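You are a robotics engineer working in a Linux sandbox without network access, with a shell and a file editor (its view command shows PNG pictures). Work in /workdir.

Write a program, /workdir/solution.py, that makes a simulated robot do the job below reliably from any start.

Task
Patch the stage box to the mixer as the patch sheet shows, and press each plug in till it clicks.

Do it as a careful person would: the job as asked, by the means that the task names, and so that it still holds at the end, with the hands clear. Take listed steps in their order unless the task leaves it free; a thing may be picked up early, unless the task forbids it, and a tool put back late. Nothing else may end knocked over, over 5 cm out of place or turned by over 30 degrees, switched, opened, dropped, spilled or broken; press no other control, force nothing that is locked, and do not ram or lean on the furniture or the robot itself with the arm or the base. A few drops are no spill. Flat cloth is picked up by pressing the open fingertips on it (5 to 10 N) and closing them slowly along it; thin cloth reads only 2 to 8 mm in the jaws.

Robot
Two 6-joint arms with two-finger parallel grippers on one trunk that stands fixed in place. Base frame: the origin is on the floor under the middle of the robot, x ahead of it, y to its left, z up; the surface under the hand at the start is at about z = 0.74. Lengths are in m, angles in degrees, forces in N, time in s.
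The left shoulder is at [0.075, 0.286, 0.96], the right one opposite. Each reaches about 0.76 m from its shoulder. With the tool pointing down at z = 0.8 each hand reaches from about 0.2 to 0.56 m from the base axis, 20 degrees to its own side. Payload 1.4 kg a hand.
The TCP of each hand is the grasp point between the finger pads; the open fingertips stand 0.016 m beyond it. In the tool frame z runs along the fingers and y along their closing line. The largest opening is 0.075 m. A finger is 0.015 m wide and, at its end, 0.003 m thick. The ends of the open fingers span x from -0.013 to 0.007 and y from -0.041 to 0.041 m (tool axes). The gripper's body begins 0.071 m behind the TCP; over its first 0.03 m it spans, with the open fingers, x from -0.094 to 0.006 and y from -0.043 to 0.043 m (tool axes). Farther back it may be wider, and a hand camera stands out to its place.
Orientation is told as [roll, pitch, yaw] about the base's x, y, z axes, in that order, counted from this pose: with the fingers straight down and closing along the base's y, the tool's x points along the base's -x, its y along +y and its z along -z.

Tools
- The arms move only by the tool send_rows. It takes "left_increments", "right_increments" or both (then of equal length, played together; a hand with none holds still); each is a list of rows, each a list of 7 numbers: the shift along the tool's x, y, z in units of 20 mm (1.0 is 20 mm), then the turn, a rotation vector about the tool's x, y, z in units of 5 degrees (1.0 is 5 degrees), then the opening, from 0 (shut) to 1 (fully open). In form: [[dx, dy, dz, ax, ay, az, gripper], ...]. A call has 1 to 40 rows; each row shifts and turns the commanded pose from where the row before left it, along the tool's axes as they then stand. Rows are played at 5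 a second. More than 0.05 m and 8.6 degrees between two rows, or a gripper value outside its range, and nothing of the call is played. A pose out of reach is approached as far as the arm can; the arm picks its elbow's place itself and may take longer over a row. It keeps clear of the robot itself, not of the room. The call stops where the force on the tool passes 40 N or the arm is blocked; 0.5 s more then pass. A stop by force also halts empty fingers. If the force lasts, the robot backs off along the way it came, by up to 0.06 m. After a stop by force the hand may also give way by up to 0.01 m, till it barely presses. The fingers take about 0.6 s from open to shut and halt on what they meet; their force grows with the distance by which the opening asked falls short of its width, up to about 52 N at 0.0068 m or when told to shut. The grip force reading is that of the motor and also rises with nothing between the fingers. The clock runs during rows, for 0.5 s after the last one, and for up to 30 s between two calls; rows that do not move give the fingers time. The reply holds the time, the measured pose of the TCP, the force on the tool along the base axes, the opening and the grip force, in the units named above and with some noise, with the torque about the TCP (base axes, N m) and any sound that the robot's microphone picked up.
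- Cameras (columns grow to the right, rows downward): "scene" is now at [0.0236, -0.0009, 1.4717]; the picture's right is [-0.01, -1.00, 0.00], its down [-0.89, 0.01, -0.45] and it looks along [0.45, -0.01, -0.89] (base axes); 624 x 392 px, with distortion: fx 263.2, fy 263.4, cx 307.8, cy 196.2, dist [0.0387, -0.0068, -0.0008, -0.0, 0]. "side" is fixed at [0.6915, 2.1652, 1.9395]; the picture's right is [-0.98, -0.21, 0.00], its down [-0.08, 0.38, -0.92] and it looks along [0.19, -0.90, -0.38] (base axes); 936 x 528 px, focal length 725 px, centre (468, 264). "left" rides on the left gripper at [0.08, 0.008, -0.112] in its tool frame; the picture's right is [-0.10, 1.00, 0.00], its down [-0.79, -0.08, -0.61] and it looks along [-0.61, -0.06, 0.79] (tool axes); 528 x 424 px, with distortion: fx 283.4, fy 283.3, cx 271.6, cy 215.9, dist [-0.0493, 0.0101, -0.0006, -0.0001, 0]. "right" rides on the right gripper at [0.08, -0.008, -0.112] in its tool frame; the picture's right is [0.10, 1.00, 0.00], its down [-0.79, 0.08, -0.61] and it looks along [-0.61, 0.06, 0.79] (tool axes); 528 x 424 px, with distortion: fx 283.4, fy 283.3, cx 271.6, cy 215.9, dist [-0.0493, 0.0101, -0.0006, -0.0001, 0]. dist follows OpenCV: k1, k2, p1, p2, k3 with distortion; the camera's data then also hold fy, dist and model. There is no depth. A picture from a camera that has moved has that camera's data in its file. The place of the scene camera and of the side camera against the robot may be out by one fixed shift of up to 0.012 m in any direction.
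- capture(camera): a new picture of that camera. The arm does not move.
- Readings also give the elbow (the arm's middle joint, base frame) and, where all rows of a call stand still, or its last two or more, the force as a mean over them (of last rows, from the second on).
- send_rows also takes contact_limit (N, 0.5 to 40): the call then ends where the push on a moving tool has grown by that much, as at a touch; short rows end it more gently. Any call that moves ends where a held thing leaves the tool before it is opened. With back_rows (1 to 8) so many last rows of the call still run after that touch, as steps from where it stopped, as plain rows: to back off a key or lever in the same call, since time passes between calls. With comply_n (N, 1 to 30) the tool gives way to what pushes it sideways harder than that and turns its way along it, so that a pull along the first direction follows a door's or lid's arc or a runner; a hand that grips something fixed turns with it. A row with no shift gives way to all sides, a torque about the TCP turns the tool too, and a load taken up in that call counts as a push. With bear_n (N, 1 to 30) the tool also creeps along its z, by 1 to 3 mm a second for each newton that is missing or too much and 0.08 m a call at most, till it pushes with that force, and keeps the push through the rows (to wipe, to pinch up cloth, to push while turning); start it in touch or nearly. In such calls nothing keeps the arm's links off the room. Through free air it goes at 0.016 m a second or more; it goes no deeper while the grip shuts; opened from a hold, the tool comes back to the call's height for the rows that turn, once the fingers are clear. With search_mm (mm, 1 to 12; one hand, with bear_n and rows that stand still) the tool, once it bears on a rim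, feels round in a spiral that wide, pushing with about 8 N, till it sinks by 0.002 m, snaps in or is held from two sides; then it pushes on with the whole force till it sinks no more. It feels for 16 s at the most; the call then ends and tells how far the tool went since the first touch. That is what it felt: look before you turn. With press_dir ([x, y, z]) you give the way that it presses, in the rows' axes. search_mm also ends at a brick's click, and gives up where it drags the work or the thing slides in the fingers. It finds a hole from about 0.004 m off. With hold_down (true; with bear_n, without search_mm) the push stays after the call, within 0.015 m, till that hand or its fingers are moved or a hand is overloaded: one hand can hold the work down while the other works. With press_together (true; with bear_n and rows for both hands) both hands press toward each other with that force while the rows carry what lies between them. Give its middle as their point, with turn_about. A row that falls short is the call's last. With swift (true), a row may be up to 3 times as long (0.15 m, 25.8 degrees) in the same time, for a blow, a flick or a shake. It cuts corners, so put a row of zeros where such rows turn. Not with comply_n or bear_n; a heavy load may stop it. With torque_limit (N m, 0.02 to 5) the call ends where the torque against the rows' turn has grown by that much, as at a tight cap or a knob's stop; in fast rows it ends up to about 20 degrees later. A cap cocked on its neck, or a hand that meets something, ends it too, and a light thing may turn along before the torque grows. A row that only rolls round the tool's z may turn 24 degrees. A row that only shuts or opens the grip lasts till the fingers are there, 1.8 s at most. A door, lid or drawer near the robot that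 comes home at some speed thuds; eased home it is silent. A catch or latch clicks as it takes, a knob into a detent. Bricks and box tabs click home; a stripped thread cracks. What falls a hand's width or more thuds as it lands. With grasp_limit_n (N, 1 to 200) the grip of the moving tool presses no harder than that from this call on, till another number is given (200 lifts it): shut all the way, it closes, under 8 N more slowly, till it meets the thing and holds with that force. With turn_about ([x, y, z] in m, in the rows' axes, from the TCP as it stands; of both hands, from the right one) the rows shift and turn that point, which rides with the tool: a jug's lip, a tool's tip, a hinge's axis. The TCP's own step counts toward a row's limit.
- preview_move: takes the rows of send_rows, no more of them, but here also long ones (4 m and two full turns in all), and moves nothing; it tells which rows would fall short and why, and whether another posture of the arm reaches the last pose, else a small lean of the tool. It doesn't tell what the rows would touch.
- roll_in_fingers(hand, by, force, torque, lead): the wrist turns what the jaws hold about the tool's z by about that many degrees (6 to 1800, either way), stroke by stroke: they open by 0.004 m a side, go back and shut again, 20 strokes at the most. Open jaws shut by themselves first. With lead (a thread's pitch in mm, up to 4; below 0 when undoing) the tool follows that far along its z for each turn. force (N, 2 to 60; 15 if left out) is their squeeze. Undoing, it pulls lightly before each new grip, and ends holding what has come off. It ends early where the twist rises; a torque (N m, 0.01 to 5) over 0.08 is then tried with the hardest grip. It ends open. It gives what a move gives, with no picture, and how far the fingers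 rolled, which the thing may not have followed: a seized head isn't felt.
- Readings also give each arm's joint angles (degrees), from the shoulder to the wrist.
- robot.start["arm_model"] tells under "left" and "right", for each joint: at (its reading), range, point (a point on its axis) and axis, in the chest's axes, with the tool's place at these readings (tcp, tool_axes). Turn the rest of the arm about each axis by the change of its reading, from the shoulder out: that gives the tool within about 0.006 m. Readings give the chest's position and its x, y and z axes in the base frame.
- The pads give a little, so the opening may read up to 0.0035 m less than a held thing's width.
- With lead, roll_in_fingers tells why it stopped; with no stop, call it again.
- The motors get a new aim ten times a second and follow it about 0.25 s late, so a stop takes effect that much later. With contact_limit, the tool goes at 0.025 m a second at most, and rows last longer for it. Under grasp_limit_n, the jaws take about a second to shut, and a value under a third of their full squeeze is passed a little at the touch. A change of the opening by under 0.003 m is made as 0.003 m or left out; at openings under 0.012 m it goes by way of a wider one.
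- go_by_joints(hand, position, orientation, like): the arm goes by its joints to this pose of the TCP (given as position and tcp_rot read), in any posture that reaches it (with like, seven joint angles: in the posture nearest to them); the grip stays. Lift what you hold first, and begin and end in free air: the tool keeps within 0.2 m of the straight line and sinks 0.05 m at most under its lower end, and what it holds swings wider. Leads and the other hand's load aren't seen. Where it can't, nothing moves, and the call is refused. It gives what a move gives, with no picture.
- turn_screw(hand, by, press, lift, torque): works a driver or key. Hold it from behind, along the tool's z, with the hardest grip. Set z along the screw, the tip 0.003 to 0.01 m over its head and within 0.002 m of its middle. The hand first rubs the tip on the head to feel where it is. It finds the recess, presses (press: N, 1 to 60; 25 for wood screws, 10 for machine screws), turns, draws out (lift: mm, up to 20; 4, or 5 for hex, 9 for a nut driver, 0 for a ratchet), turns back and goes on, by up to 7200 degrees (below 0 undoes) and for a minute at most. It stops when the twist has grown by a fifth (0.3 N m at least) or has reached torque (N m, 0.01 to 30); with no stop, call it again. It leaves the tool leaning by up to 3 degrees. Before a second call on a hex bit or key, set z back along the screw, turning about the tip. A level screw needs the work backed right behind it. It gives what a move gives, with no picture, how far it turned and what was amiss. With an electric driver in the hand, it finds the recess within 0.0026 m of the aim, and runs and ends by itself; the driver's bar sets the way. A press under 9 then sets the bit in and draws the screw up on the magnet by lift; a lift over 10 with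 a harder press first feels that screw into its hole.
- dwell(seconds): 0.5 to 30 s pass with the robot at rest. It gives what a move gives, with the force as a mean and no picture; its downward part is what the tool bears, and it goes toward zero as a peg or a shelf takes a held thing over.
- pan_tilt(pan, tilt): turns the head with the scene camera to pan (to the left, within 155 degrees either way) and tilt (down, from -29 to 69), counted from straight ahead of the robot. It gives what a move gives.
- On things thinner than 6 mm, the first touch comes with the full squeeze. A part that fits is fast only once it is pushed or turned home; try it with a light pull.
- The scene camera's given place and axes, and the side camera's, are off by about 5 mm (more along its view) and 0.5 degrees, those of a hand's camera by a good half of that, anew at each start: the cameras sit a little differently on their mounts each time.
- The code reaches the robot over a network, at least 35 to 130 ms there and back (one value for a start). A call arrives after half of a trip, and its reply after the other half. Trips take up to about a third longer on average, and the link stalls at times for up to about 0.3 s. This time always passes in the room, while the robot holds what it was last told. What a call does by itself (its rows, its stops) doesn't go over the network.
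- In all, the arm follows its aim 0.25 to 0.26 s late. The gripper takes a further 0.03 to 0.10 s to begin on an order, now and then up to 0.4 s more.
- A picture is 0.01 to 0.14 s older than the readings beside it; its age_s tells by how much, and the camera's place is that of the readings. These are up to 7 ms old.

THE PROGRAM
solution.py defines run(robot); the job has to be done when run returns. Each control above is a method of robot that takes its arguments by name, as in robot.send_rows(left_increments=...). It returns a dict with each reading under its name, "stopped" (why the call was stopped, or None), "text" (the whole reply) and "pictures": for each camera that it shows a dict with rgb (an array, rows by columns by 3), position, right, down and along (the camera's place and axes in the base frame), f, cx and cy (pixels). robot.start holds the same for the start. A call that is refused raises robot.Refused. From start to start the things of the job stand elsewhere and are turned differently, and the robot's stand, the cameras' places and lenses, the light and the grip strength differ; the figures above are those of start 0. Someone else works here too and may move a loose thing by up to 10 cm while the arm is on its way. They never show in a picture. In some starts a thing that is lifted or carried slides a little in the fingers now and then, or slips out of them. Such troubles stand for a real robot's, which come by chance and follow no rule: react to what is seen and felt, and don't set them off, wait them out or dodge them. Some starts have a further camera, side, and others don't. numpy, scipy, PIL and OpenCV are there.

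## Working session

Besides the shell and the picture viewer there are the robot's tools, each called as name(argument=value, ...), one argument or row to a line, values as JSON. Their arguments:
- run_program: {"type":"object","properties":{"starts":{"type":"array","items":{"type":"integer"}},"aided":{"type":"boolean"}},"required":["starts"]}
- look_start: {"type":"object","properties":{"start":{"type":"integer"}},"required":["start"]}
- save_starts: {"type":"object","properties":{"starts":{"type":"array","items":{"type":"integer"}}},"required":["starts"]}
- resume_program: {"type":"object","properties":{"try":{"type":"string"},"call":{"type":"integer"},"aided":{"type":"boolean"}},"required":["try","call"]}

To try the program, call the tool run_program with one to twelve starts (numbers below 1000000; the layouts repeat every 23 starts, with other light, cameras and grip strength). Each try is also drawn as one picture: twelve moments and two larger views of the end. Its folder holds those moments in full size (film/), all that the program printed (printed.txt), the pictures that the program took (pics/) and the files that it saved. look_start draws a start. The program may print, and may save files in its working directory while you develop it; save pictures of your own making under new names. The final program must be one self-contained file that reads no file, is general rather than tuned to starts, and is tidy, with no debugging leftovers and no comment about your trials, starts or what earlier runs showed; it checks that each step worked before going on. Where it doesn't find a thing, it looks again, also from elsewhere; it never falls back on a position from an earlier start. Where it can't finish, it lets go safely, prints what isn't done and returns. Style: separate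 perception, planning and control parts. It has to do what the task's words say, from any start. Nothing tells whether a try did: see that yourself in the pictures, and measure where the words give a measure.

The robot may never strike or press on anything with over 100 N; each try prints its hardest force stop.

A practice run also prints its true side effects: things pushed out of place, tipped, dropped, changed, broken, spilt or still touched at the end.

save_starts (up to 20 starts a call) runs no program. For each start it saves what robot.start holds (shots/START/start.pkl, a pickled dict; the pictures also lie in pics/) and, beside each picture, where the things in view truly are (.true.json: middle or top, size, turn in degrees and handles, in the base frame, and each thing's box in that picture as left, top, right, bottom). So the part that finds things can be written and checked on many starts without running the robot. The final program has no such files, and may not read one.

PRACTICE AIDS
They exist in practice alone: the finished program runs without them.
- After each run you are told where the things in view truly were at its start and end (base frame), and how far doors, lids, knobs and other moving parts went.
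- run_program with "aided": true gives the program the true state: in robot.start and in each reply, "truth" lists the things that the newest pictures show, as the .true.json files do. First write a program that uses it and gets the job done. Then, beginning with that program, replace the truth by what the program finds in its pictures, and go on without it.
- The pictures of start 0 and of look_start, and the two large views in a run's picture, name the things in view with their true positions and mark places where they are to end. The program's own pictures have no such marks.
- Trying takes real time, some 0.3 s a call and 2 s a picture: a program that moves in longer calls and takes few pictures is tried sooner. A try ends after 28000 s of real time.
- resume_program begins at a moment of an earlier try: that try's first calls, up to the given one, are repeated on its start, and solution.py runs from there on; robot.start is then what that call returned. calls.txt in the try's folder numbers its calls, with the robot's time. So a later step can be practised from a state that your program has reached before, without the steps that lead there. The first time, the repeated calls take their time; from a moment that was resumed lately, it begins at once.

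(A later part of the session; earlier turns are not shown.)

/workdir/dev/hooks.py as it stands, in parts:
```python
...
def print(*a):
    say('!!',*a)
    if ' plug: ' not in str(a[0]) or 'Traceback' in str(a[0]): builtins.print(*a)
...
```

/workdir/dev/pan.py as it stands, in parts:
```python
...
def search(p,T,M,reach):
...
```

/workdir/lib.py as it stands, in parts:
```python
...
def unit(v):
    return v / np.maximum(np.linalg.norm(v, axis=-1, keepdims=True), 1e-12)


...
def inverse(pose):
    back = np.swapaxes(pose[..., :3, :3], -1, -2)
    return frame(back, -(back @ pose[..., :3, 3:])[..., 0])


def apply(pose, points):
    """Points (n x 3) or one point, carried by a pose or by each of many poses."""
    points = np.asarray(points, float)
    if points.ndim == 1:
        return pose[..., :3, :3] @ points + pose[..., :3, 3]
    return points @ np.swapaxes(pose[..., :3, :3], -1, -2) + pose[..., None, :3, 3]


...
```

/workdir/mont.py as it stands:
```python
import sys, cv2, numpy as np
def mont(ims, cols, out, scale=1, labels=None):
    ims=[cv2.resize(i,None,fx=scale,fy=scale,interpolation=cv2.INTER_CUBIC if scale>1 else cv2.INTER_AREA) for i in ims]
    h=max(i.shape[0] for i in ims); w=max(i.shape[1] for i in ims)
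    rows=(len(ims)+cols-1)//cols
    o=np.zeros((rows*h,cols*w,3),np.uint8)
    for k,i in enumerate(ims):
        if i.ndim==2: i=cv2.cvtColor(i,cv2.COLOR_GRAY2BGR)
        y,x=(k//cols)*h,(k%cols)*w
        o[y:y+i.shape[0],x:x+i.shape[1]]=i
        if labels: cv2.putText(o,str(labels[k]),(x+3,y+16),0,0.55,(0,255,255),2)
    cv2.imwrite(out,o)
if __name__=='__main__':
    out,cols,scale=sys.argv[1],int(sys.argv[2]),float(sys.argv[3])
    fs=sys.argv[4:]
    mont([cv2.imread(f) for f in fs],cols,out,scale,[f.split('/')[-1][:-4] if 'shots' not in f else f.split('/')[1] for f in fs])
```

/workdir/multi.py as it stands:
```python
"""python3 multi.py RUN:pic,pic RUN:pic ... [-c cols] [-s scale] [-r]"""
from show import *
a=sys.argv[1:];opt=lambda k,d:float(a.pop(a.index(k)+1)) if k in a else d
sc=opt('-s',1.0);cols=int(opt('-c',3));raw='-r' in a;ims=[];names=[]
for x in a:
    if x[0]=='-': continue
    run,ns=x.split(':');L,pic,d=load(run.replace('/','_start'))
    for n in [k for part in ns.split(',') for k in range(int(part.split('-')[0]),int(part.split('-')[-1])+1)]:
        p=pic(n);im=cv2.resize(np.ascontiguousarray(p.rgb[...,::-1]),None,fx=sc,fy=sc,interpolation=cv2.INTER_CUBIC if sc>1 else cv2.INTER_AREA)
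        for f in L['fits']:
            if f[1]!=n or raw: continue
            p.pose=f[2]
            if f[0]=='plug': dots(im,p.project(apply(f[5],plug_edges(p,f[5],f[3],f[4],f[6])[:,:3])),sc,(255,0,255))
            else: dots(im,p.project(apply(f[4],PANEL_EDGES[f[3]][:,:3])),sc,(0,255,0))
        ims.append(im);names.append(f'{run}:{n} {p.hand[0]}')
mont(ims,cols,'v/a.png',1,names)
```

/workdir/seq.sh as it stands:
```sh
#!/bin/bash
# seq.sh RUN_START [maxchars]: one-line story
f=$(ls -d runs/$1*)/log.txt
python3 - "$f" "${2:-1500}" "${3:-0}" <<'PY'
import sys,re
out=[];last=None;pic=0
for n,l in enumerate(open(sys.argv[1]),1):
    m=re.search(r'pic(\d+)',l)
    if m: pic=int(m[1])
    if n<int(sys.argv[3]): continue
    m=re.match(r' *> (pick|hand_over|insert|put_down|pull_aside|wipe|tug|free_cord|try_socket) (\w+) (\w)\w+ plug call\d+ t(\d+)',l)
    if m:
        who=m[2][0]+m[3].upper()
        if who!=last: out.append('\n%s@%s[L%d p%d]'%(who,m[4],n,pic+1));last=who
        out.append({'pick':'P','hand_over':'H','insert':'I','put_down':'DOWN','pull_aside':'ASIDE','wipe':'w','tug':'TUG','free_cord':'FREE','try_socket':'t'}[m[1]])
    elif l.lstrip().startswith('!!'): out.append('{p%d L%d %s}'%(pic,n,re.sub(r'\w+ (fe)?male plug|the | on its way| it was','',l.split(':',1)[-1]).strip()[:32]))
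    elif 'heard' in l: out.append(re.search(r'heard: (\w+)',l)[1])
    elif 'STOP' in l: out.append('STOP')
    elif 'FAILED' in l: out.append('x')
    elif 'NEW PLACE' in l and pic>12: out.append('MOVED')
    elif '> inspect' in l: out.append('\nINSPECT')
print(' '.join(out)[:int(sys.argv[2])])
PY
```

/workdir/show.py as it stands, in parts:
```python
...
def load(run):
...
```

View /workdir/v/a.png

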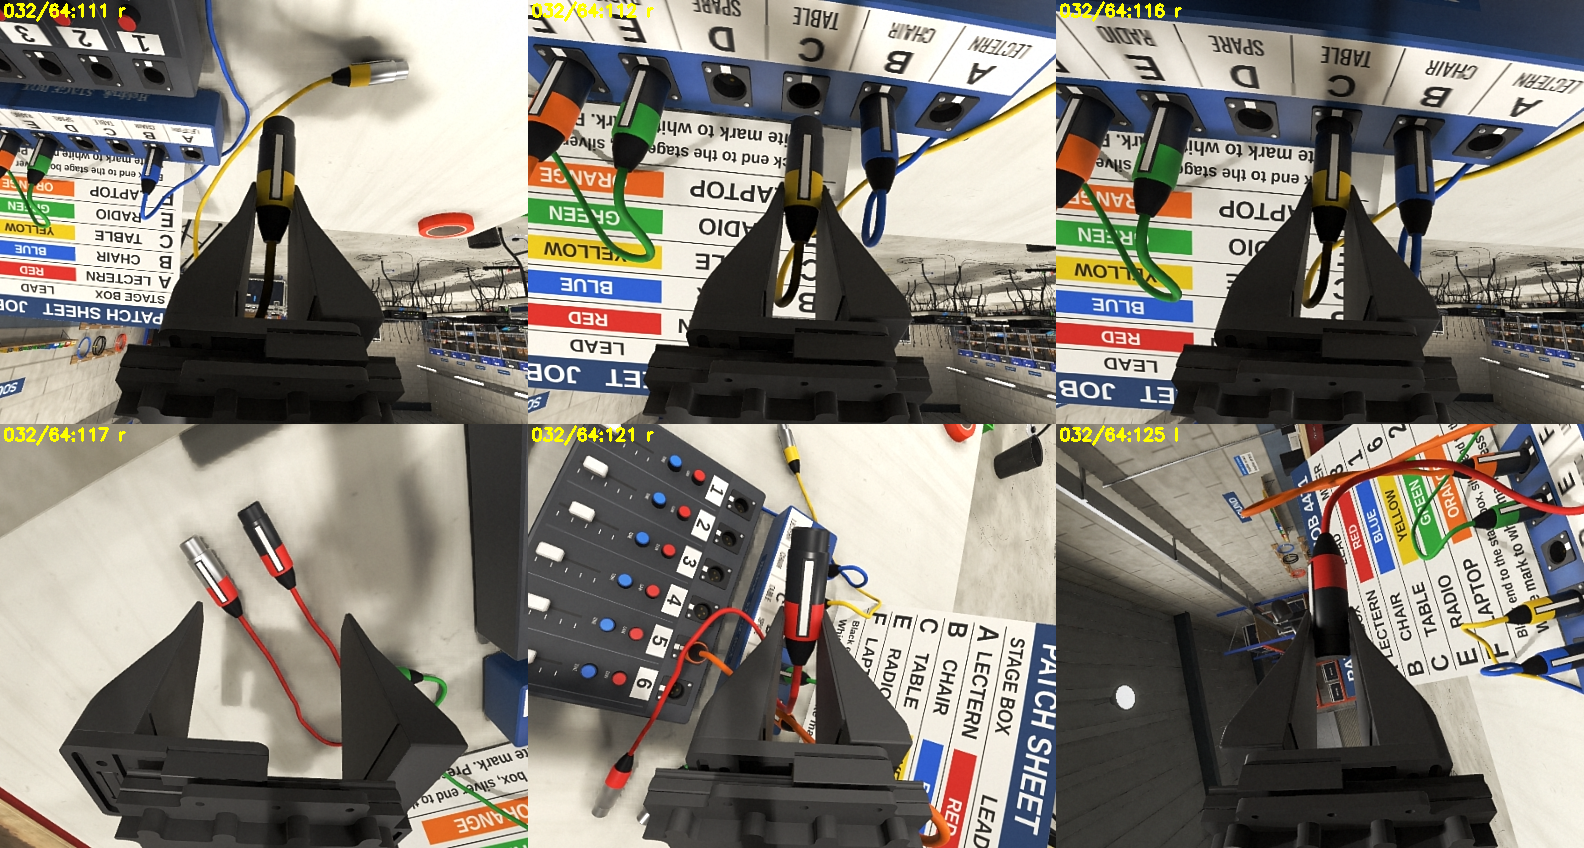

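```bash
cd /workdir && cat > hos.py <<'EOF'
"""hand-overs of a run: the failed ones in full, and counts by grasp"""
import sys,re,glob,collections
cnt=collections.Counter()
for d in sorted(f for r in sys.argv[1:] for f in glob.glob('runs/%s_start*'%r)):
    held=None;cur=None;pic=0
    for n,l in enumerate(open(d+'/log.txt'),1):
        m=re.search(r'pic(\d+)',l)
        if m: pic=int(m[1])
        m=re.search(r'> hand_over (\w)\w+ (\w)',l)
        if m: who=m[1]+m[2].upper()
        m=re.search(r'next_hand_over (\w\d+ b-?\d+) (f-?\d+) at \[(.*?)\] gap (-?\d+)',l)
        if m: cur=[d[-2:],who,held,'->',m[1],m[2],'['+' '.join(m[3].replace('.','').split())+']','gap'+m[4]];cnt[m[1]]+=1;k=m[1];w=''
        m=re.search(r'study_grasp (\w)\w+ (\w\d+ b-?\d+ f-?\d+)',l)
        if m: held=m[1]+' '+m[2]
        m=re.search(r'grip (w[\d.]+)',l)
        if m: w=m[1]
        if re.match(r'> (insert|pick|put_down)',l): cur=None
        if l.startswith('!!') and cur: print(*cur,w,'p%d L%d'%(pic,n),l.split(':')[1].strip()[4:32]);cnt[k+' FAIL']+=1;cur=None
print(sorted(cnt.items()))
EOF
python3 hos.py 032; python3 hos.py 026
```

```text
59 rM r N5 b-98 f-177 -> R32 b19 f30 [329 -85 943] gap9 w33.1 p115 L461 left hand missed the red mal
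61 oF l N1 b90 f-13 -> R32 b19 f0 [333 203 953] gap6  p57 L197 right hand does not see the 
61 rM r N5 b-89 f-169 -> R32 b19 f-15 [459 143 1000] gap8 w22.0 p117 L448 left hand missed the red mal
61 rM r N5 b-93 f-161 -> R32 b19 f-15 [459 11 971] gap9 w2.8 p120 L459 left hand missed the red mal
61 rM r N5 b-97 f-146 -> R32 b19 f-15 [469 150 971] gap8 w2.8 p123 L470 left hand missed the red mal
61 yM l N6 b-112 f-27 -> R32 b19 f0 [404 231 928] gap6  p135 L515 left arm was held up on its 
61 yM l N6 b-112 f-27 -> R32 b19 f-45 [446 -26 999] gap7  p135 L524 left arm was held up on its 
61 yM l N6 b-112 f-27 -> R32 b19 f0 [520 104 1004] gap6  p135 L533 left arm was held up on its 
61 yM l N6 b-112 f-27 -> R32 b19 f0 [396 109 915] gap6  p135 L548 left arm was held up on its 
61 bM l N4 b107 f-30 -> R34 b32 f-15 [336 111 941] gap7  p156 L637 blue male plug is no longer 
61 bM l N4 b105 f-31 -> R34 b32 f-15 [473 -8 966] gap6  p158 L644 right hand does not see the 
61 bM l N3 b102 f-29 -> R34 b32 f-15 [424 239 916] gap7  p160 L651 right hand does not see the 
62 rF r N8 b102 f-13 -> R32 b19 f-15 [335 -170 973] gap6 w33.3 p112 L442 left hand missed the red fem
62 rM r N7 b-138 f-31 -> R32 b19 f45 [425 22 1070] gap8  p140 L544 red male plug is not in the 
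63 bM r R34 b20 f-33 -> R34 b32 f15 [519 -91 984] gap13  p154 L623 right hand does not see the 
64 bM l N3 b95 f172 -> R32 b19 f0 [539 -199 1002] gap4 w25.3 p170 L655 right hand missed the blue m
65 oM l N3 b122 f179 -> R36 b45 f45 [471 -244 978] gap11 w4.2 p61 L202 right hand missed the orange
65 rM r R35 b99 f-166 -> N7 b-140 f30 [360 -47 1048] gap8  p140 L550 right arm was held up on its
66 oF r R36 b40 f16 -> R32 b19 f15 [315 135 940] gap5  p55 L188 right hand does not see the 
66 oF l N0 b89 f0 -> R32 b19 f15 [476 84 971] gap5  p57 L195 right hand does not see the 
66 oF l N0 b89 f0 -> R32 b19 f15 [334 281 952] gap5  p59 L202 right hand does not see the 
73 bM r R32 b20 f-57 -> R32 b19 f0 [399 172 919] gap11 w0.0 p177 L831 right hand missed the blue m
77 rM r N5 b-88 f-23 -> R32 b19 f30 [483 76 990] gap9  p117 L440 right arm was held up on its
81 oF l N6 b114 f3 -> R32 b19 f0 [377 89 974] gap8 w32.6 p57 L196 right hand missed the orange
81 oF l N6 b114 f4 -> R32 b19 f0 [492 13 964] gap8 w30.7 p60 L207 right hand missed the orange
81 oF l N6 b115 f2 -> R36 b45 f30 [274 170 905] gap8 w30.6 p63 L218 right hand missed the orange
[('N6 b-100', 4), ('N6 b-120', 3), ('N7 b-140', 17), ('N7 b-140 FAIL', 1), ('R32 b19', 63), ('R32 b19 FAIL', 19), ('R34 b32', 45), ('R34 b32 FAIL', 4), ('R36 b45', 61), ('R36 b45 FAIL', 2)]
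48 bM l N0 b104 f171 -> R34 b32 f15 [484 -67 1008] gap11  p168 L798 right hand does not see the 
48 bM l N0 b105 f171 -> R36 b45 f-15 [271 -22 942] gap13  p170 L805 right hand does not see the 
49 gM r R35 b100 f-179 -> N6 b-100 f60 [279 -65 972] gap10  p168 L831 right arm was held up on its
54 rF l R31 b-63 f18 -> N7 b-140 f30 [423 -252 1014] gap6  p124 L490 red female plug is no longer
54 rF l R29 b-62 f22 -> N7 b-140 f-90 [389 -270 1010] gap4  p127 L499 red female plug is no longer
54 rF r N5 b-141 f98 -> R34 b32 f15 [315 -244 950] gap15  p134 L520 left hand missed the red fem
54 rF r N5 b-141 f98 -> R32 b19 f-15 [296 -232 940] gap10  p135 L529 left hand cannot reach its p
54 rM r N5 b-89 f85 -> R32 b19 f30 [332 -194 938] gap9  p155 L677 left hand missed the red mal
54 rM l R33 b29 f-23 -> N7 b-140 f-90 [432 40 1012] gap12  p161 L694 right hand does not see the 
54 yM l N7 b125 f176 -> R32 b19 f-45 [234 -31 966] gap6  p185 L849 right hand missed the yellow
54 yM l N7 b125 f176 -> R32 b19 f-45 [345 -113 972] gap6  p185 L861 left arm was held up on its 
54 gM r R48 b54 f-159 -> N7 b-140 f60 [311 -94 1020] gap15  p214 L1094 green male plug is not in th
54 gM r R47 b70 f66 -> N7 b-140 f-60 [345 -74 985] gap17  p218 L1127 green male plug is not in thTraceback (most recent call last):
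  File "/workdir/hos.py", line 18, in <module>
    if l.startswith('!!') and cur: print(*cur,w,'p%d L%d'%(pic,n),l.split(':')[1].strip()[4:32]);cnt[k+' FAIL']+=1;cur=None
                                                                  ~~~~~~~~~~~~^^^
IndexError: list index out of range
```

```bash
cd /workdir && sed -i "s/if l.startswith('!!') and cur:/if l.startswith('!!') and cur and ':' in l:/" hos.py && python3 hos.py 026 | tail -1; python3 hos.py 023 | tail -1; python3 multi.py 032/59:115 032/61:117,120 032/62:112 032/64:170 032/65:61 032/73:177 032/81:57,60,63 032/61:57 032/66:55 -s 0.75 -c 4
```

```text
[('N6 b-100', 3), ('N6 b-100 FAIL', 1), ('N6 b-120', 5), ('N7 b-140', 32), ('N7 b-140 FAIL', 5), ('R32 b19', 43), ('R32 b19 FAIL', 12), ('R34 b32', 38), ('R34 b32 FAIL', 4), ('R36 b45', 81), ('R36 b45 FAIL', 2)]
[('N6 b-100', 17), ('N6 b-100 FAIL', 8), ('N6 b-120', 13), ('N6 b-120 FAIL', 3), ('N7 b-140', 17), ('N7 b-140 FAIL', 3), ('R32 b19', 62), ('R32 b19 FAIL', 11), ('R34 b32', 69), ('R34 b32 FAIL', 7), ('R36 b45', 34), ('R36 b45 FAIL', 1)]
```

View /workdir/v/a.png

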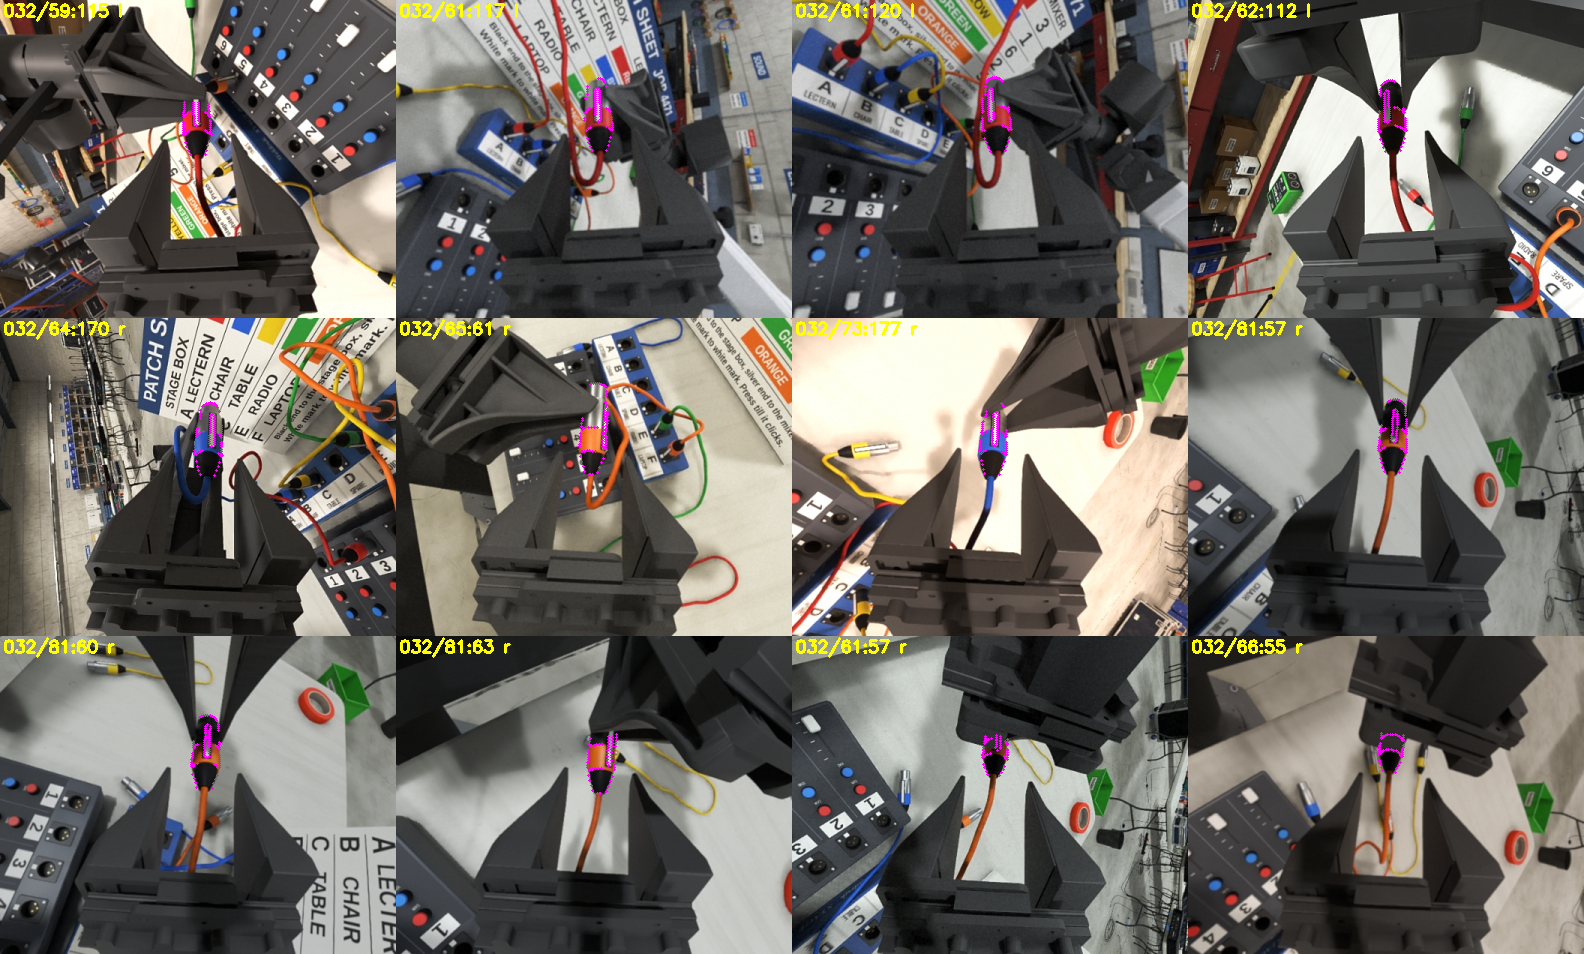

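```bash
cd /workdir && sed -n '494,577p;845,901p' runs/032_start62/log.txt | grep -v "settle\|scan pic[0-9]* $" | cut -c1-175
```

```text
> pick red male plug call738 t884 cpu82
 > locate red male plug call738 t884 cpu82
   found red male fr0.56 s0.83 n42 sc3.7 st0 [ 418.7 -172.3  750.1] [-0.   1.   0.2]
  scan pic124 rm[ 418 -151  754]
  pic124 mixer share 0.00 n0/0 [0. 0. 0. 0. 0. 0.]
  pic124 stage box share 0.58 n50/86 [ -3.2   6.7 -12.3  -0.3   7.1   0.1]
 picks ['2.9 right N6 b-90 f-169 o38', '3.1 right N6 b-102 f-169 o38']
 pic125 right fit red male share 0.89 n43 sc3.4 fr0.45 st0 [ 1.1  1.3  0.   3.2  4.6 10.4] 
 pic126 right fit red male share 0.91 n45 sc3.4 fr0.42 st0 [-0.1 -0.1 -0.6 -0.6  2.   3.9] 
 pic127 right fit red male share 0.96 n45 sc3.4 fr0.27 st0 [-0.7 -0.4  3.2  1.   4.7  8.4] 
 study_grasp right N3 b-86 f178 w18.5
> hand_over red male plug call755 t908 cpu88
 next_hand_over R32 b19 f-30 at [ 422.  200. 1014.] gap 10
 pic128 right fit red male share 0.90 n45 sc3.6 fr0.32 st0 [ 0.7  0.1  0.3 -0.3 -0.6 12.7] 
 study_grasp right N3 b-86 f165 w18.5
 pic129 left fit red male share 0.96 n38 sc3.4 fr0.56 st0 [-3.1  3.1 -1.2  0.6  1.5  5.1] 
 next_hand_over R32 b19 f45 at [379. -31. 950.] gap 10
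 pic130 right fit red male share 0.92 n43 sc3.4 fr0.27 st0 [ -0.2   0.8  -0.2   0.4   0.2 -12.1] 
 study_grasp right N3 b-86 f122 w18.5
 follow lag [ 2.9  9.5 -8. ] F [ 2.2  1.1 -0.3]
 pic131 left fit red male share 0.94 n60 sc4.0 fr0.38 st1 [-0.1 -1.8  1.9 -0.5 -1.4 25.6] 
 pic132 left fit red male share 0.96 n58 sc4.0 fr0.33 st1 [ 0.   0.5 -1.   0.   0.6  0. ] 
 pic133 left fit red male share 0.94 n66 sc3.3 fr0.44 st1 [-7.6 -2.6 -5.3 -4.2 11.9  4.4] 
 study_grasp left R39 b32 f24 w18.5
> hand_over red male plug call813 t979 cpu92
 next_hand_over N7 b-140 f-30 at [ 408.   74. 1054.] gap 13
 pic134 left fit red male share 0.94 n67 sc4.0 fr0.55 st1 [ 0.3  0.2 -0.3  0.3 -0.  -0.5] 
 study_grasp left R40 b32 f24 w18.5
 pic135 right fit red male share 0.86 n62 sc3.4 fr0.49 st1 [ 2.3 -1.  -2.7  0.4  3.4 -0.2] 
 pic136 right fit red male share 0.85 n61 sc3.2 fr0.40 st1 [ 1.3 -0.6 -0.1  0.1 -0.2  1.3] 
 pic137 right fit red male share 0.95 n70 sc4.0 fr0.28 st1 [ 3.1 -2.2  0.7 -1.6 -1.8 -0.1] 
 study_grasp right N7 b-138 f-31 w18.5
> hand_over red male plug call849 t1021 cpu94
 next_hand_over R32 b19 f45 at [ 425.   22. 1070.] gap 8
 pic138 right fit red male share 0.93 n68 sc4.0 fr0.28 st1 [ 0.4 -0.2  0.2 -0.  -0.2  0.4] 
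 study_grasp right N7 b-137 f-31 w18.5
 follow lag [  2.    1.3 -10.9] F [-2.3  0.6 -2.8]
 pic139 left fit red male share 0.92 n70 sc4.0 fr0.39 st1 [-5.8  3.6  1.1  1.4  1.  -2.9] 
 pic140 left fit red male share 0.92 n68 sc4.1 fr0.39 st1 [ 0.2  0.9 -1.6 -0.2  0.5  3.2] 
 #868 right {} t1048 F [0.3 0.9 1.6] w 0.0323 STOP stopped in row 3 (left hand): the force on the tool passed its limit at 40 N (the readings are from after the stop); the com
 follow FAILED lag [ 1.7 -0.1  1.   0.2 -0.5 -0.1] right miss [-114.8  389.9  -51.7  -75.2  -30.8   52.2] goal [ 270. -400. 1020.] q [-25.8  -6.8 101.6  78.9  84.6 -23.2] now 
 > give_way ('right',) call868 t1048 cpu95
!! red male plug: the red male plug is not in the left hand
> recover red male plug call870 t1056 cpu96
> pick red male plug call873 t1063 cpu96
 > locate red male plug call873 t1063 cpu96
  pic141 left fit red male share 0.00 n0 sc1.0 frnan st0 [0. 0. 0. 0. 0. 0.] BAD
  pic141 mixer share 0.98 n48/49 [ 0.9  0.2 -0.8  0.   0.4 -0.1]
  pic141 stage box share 0.98 n208/213 [ 0.2  0.1 -0.4 -0.1  0.2 -0.1]
   found red female fr0.26 s0.69 n37 sc2.2 st0 [390.6 123.3 800.9] [-0.4 -0.3 -0.8]
  scan pic143 rm[381 117 782]
  pic144 left fit red male share 0.35 n23 sc2.3 fr0.31 st1 [ -0.3   2.3   1.7 -13.2 -17.7 119.8] BAD
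  pic144 mixer share 0.99 n247/249 [ 1.1  1.2 -0.4  0.  -0.   0.1]
  pic144 stage box share 0.97 n215/221 [ 0.8  1.4 -0.2 -0.1 -0.1  0. ]
!! red male plug: the red male plug is nowhere to be seen
> recover red male plug call906 t1142 cpu127
> pick red male plug call906 t1142 cpu127
 > locate red male plug call906 t1142 cpu127
  pic153 left fit red male share 0.67 n34 sc2.5 fr0.34 st0 [-38.9   5.9  30.6  -5.1  16.4  -0.1] 
  pic153 mixer share 0.99 n183/185 [ 0.7  1.5 -0.1  0.2  0.  -0. ]
  pic153 stage box share 0.99 n161/163 [ 0.2  1.5 -0.7 -0.2  0.2 -0.1]
 picks none
!! red male plug: no hand can take the red male plug where it lies
> recover red male plug call909 t1148 cpu133
!! red male plug: the red male plug is nowhere to be seen
> recover red male plug call1388 t1831 cpu244
> pick red male plug call1388 t1831 cpu244
 > locate red male plug call1388 t1831 cpu244
  pic250 left fit red male share 0.75 n43 sc2.5 fr0.20 st1 [-36.   30.4 -20.    8.1  -6.3 140.3] 
  pic250 mixer share 0.99 n192/193 [ 0.1 -0.1  0.3 -0.1  0.4 -0.2]
  pic250 stage box share 0.92 n190/208 [ 0.  -0.2 -0.4 -0.   0.4 -0.2]
  pic251 left fit red male share 0.31 n15 sc0.1 fr0.48 st0 [-6.6 19.7 21.9  7.3 -4.5  0.1] BAD
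  pic251 mixer share 0.99 n243/244 [ 1.7  2.1 -0.5  0.1 -0.1  0.2]
  pic251 stage box share 0.92 n168/182 [ 1.5  2.4 -0.7  0.  -0.3  0.2]
   found red male fr0.65 s0.73 n58 sc3.3 st1 [367.4 131.3 830.3] [-0.2 -0.1  1. ]
  scan pic252 rm[363 129 852]
  pic253 left fit red male share 0.87 n53 sc3.9 fr0.26 st1 [-41.    8.  -17.   -1.8  -3.9 136.9] 
  pic253 mixer share 0.99 n255/257 [ 0.5  0.6  0.1  0.  -0.1  0.1]
  pic253 stage box share 0.80 n153/191 [-0.1  1.   0.5  0.2  0.1  0.2]
!! red male plug: the red male plug is nowhere to be seen
> recover red male plug call1422 t1908 cpu267
> pick red male plug call1422 t1908 cpu267
 > locate red male plug call1422 t1908 cpu267
  pic263 left fit red male share 0.87 n69 sc4.0 fr0.21 st1 [ 24.    3.7 -25.9  -2.5   8.8 -11.4] 
  pic263 mixer share 0.99 n253/256 [ 0.5  0.5 -0.8  0.2 -0.1  0.2]
  pic263 stage box share 0.88 n169/193 [-0.4  1.3 -0.2  0.4  0.3  0.4]
 picks ['8.1 left R76 b-45 f-78 o30', '8.3 left R64 b-50 f-78 o26']
 grip w0.0
 > pull_aside red male plug call1433 t1928 cpu270
> pick red male plug call1439 t1937 cpu270
 > locate red male plug call1439 t1937 cpu270
  pic266 left fit red male share 0.06 n3 sc-0.1 fr1.17 st0 [  4.1 -15.5   1.8  -8.7  -2.9   0.1] BAD
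  pic266 mixer share 0.67 n24/36 [-0.1  6.5 -1.3  2.  -2.   1.4]
  pic266 stage box share 0.48 n64/133 [-2.1 -3.9 -4.7 -0.7  3.4 -3. ]
!! red male plug: the red male plug is nowhere to be seen
```

```bash
cd /workdir && python3 multi.py 032/62:124,128,132,136,137,139,140,153 -s 0.75 -c 4 -r
```

```text
(no output)
```

View /workdir/v/a.png

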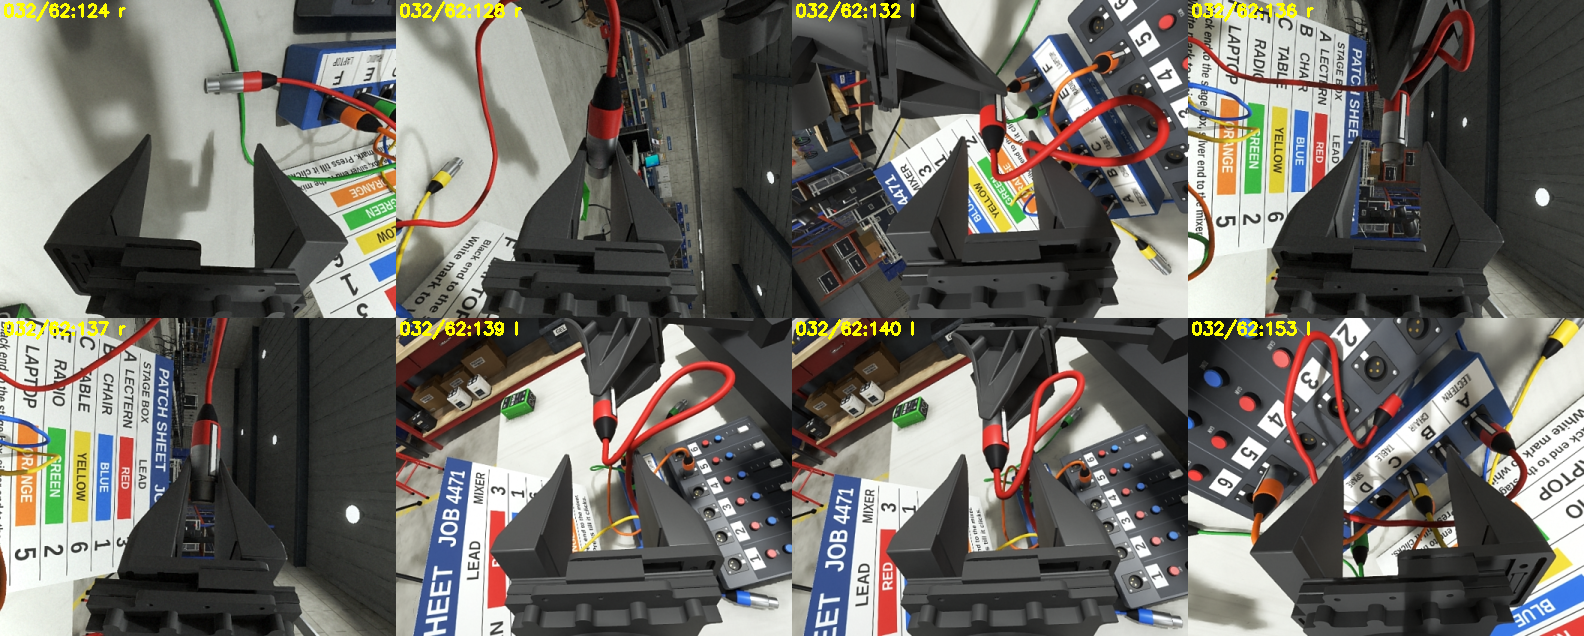

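```bash
cd /workdir && ./seq.sh 032_start77 4000 | tail -2; ./seq.sh 032_start61 4000 | tail -7; ./seq.sh 032_start73 4000 | tail -5;  ./seq.sh 032_start65 4000 | grep -A1 "^bF\|^rM"; grep -n "green male" runs/032_start77/log.txt | grep "fit\|found" | tail -32 | head -14 | cut -c1-150
```

```text
gM@1275[L605 p157] P {p167 L621 is nowhere to be seen} P {p178 L639 is nowhere to be seen} P x {p189 L659 is nowhere to be seen} P {p200 L677 is nowhere to be seen} P {p211 L695 is nowhere to be seen} P {p223 L718 is nowhere to be seen} P H H H H I t snap 
INSPECT {p251 L824 !! All leads are patched as shee} {p251 L825 !! SEATED 10 gM6 rM1}
rM@891[L426 p111] P H {p117 L448 left hand missed} H {p120 L459 left hand missed} H {p123 L470 left hand missed} DOWN 
yM@1127[L473 p124] P H H H x {p135 L515 left arm was held up} FREE x H x {p135 L524 left arm was held up} FREE TUG H x {p135 L533 left arm was held up} FREE DOWN x {p135 L541 left arm was held up} FREE H x {p135 L548 left arm was held up} FREE TUG H I t snap 
bM@1384[L598 p146] P STOP x TUG {p146 L610 is not in left hand} P H {p156 L637 is no longer before right hand} H {p158 L644 right hand does not see} H {p160 L651 right hand does not see} DOWN x 
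gM@1564[L656 p161] P H H I t snap 
rM@1704[L721 p179] P H H H I t snap 
bM@1939[L811 p204] P H I t snap 
INSPECT {p219 L881 !! All leads are patched as shee} {p219 L882 !! SEATED 10 oF1 yM5 bM4 rM3}
yM@1101[L550 p139] P H I t x t x {p156 L678 right hand did not get to its pl} I t STOP x t x {p166 L789 right hand did not get to its pl} I t MOVED {p169 L801 mixer is not where} DOWN 
bM@1378[L804 p170] P H {p177 L831 right hand missed} H I t snap 
gM@1547[L881 p189] P H I t snap 
yM@1655[L937 p203] P H I t t snap 
INSPECT {p223 L1037 !! All leads are patched as shee} {p223 L1038 !! SEATED 10 gF1 yM3 bM1}
bF@597[L254 p73] P ASIDE P {p83 L299 is no longer where} P {p86 L317 is not in left hand} P DOWN P H I t snap 
yF@871[L397 p107] P H I t snap 
--
rM@1121[L533 p137] P H STOP x {p140 L550 right arm was held up} P H H I t snap 
yM@1334[L619 p159] P H I t snap 
664:  pic190 right fit green male share 0.04 n2 sc-0.4 fr1.02 st0 [-6.5 -3.1 -7.1 -0.9 -2.  -0. ] BAD
682:  pic201 right fit green male share 0.01 n1 sc-0.6 fr1.06 st0 [ 1.7  1.   1.2 -0.2  1.5 -0. ] BAD
700:  pic212 right fit green male share 0.02 n1 sc-0.4 fr0.86 st0 [-4.2 -1.6 10.   0.2  2.3 -0. ] BAD
710:   found green male fr0.62 s0.74 n56 sc2.3 st1 [527.3 -64.4 809.8] [ 0.3 -0.8 -0.5]
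712:   found green male fr0.81 s0.99 n57 sc3.7 st1 [ 594.7 -106.2  749.7] [-0.6 -0.8  0. ]
723:   found green male fr0.53 s0.89 n71 sc3.9 st1 [ 594.3 -111.4  751.4] [-0.6 -0.8 -0. ]
728: pic225 right fit green male share 0.92 n73 sc3.5 fr0.76 st1 [ 0.8  0.1  0.3  0.3 -0.8  0.8] 
730: pic226 right fit green male share 0.88 n70 sc3.4 fr0.76 st1 [ 1.  -2.3 -1.9 -0.6 -1.1 -0.4] 
732: pic227 right fit green male share 0.87 n47 sc2.8 fr1.13 st1 [-0.3  0.8 -0.2  0.1  0.7 -0.9] 
736: pic228 right fit green male share 0.84 n48 sc3.0 fr1.24 st1 [-0.1  0.1 -0.7  0.2  0.6 -0.6] 
738: pic229 left fit green male share 0.96 n32 sc3.7 fr0.92 st0 [ 2.8  0.9 -3.2 -0.3  0.2  0.7] 
740: pic230 left fit green male share 0.88 n50 sc3.6 fr0.80 st1 [ 1.1  0.5 -0.2 -0.6  0.4 54.2] 
742: pic231 left fit green male share 0.90 n45 sc3.7 fr0.24 st0 [ 0.5 -0.   0.6  0.2 -0.9  2.7] 
746: pic232 left fit green male share 0.90 n45 sc3.7 fr0.18 st0 [-0.3 -0.7 -0.4 -1.9  1.7 -5.9] 
```

```bash
cd /workdir && python3 - <<'EOF'
from show import *
L,pic,d=load('032_start77')
pt=np.array([0.582,-0.125,0.75]);c=[]
for n in range(20,226):
    m=L['pics'][n];q=apply(inverse(m['pose']),pt);px=q[:2]/q[2]*m['focal']+m['centre']
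    if q[2]>0 and 20<px[0]<510 and 20<px[1]<300: c.append((n,round(float(unit(m['pose'][:3,3]-pt)[2]),2)))
print(c)
for f in L['fits']:
    if f[0]=='plug' and f[3]=='green' and f[4]=='male' and f[1]<157: print(f[1],(f[5][:3,3]*1000).round())
EOF
./seq.sh 032_start77 4000 | cut -c1-60; python3 multi.py 032/77:42,110,157,160,223,224 -r
```

```text
[(21, 0.83), (22, 0.53), (23, 0.54), (24, 0.54), (26, 0.81), (27, 0.82), (28, 0.83), (29, 0.47), (30, 0.51), (31, 0.45), (32, 0.43), (33, 0.43), (34, 0.42), (39, 0.69), (40, 0.52), (41, 0.53), (42, 0.54), (44, 0.65), (45, 0.66), (46, 0.66), (48, 0.47), (49, 0.42), (50, 0.39), (51, 0.38), (52, 0.37), (57, 0.48), (61, 0.54), (62, 0.6), (63, 0.58), (64, 0.57), (65, 0.56), (66, 0.56), (67, 0.5), (68, 0.14), (69, 0.11), (70, 0.21), (72, 0.7), (74, 0.72), (75, 0.7), (76, 0.7), (78, 0.4), (79, 0.35), (80, 0.34), (81, 0.33), (82, 0.32), (87, 0.49), (91, 0.52), (92, 0.65), (93, 0.62), (94, 0.61), (95, 0.59), (96, 0.59), (98, 0.17), (99, 0.13), (100, 0.21), (101, 0.56), (105, 0.54), (106, 0.4), (107, 0.35), (108, 0.34), (109, 0.34), (110, 0.33), (112, 0.68), (113, 0.6), (114, 0.64), (118, 0.84), (119, 0.83), (120, 0.82), (121, 0.81), (122, 0.69), (123, 0.53), (124, 0.5), (125, 0.48), (126, 0.48), (127, 0.47), (128, 0.5), (129, 0.19), (130, 0.16), (131, 0.24), (136, 0.76), (137, 0.48), (138, 0.46), (139, 0.45), (140, 0.44), (141, 0.44), (147, 0.65), (148, 0.66), (149, 0.66), (150, 0.68), (151, 0.48), (152, 0.45), (153, 0.43), (154, 0.43), (155, 0.42), (156, 0.42), (158, 0.57), (159, 0.54), (165, 0.68), (167, 0.76), (169, 0.57), (170, 0.54), (172, 0.71), (178, 0.64), (180, 0.57), (181, 0.54), (183, 0.71), (189, 0.64), (190, 0.43), (191, 0.57), (197, 0.78), (201, 0.43), (202, 0.57), (206, 0.75), (208, 0.57), (211, 0.64), (213, 0.57), (217,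 0.77), (219, 0.57), (220, 0.63), (221, 0.81), (224, 0.7), (225, 0.55)]
14 [ 285. -385.  752.]
17 [ 286. -386.  750.]
97 [ 286. -394.  751.]

gF@112[L38 p17] P H H I t snap 
bF@259[L108 p35] P H H I t snap 
oF@398[L180 p53] P H I t snap 
oM@520[L243 p67] P H I t snap 
yF@645[L298 p83] P H I t snap 
rF@774[L357 p97] P H I t snap 
rM@905[L417 p111] P H x {p117 L440 right arm was held up} FR
yM@1047[L490 p128] P H I t snap 
bM@1151[L543 p142] P H I t snap 
gM@1275[L605 p157] P {p167 L621 is nowhere to be seen} P {p1
INSPECT {p251 L824 !! All leads are patched as shee} {p251 L
```

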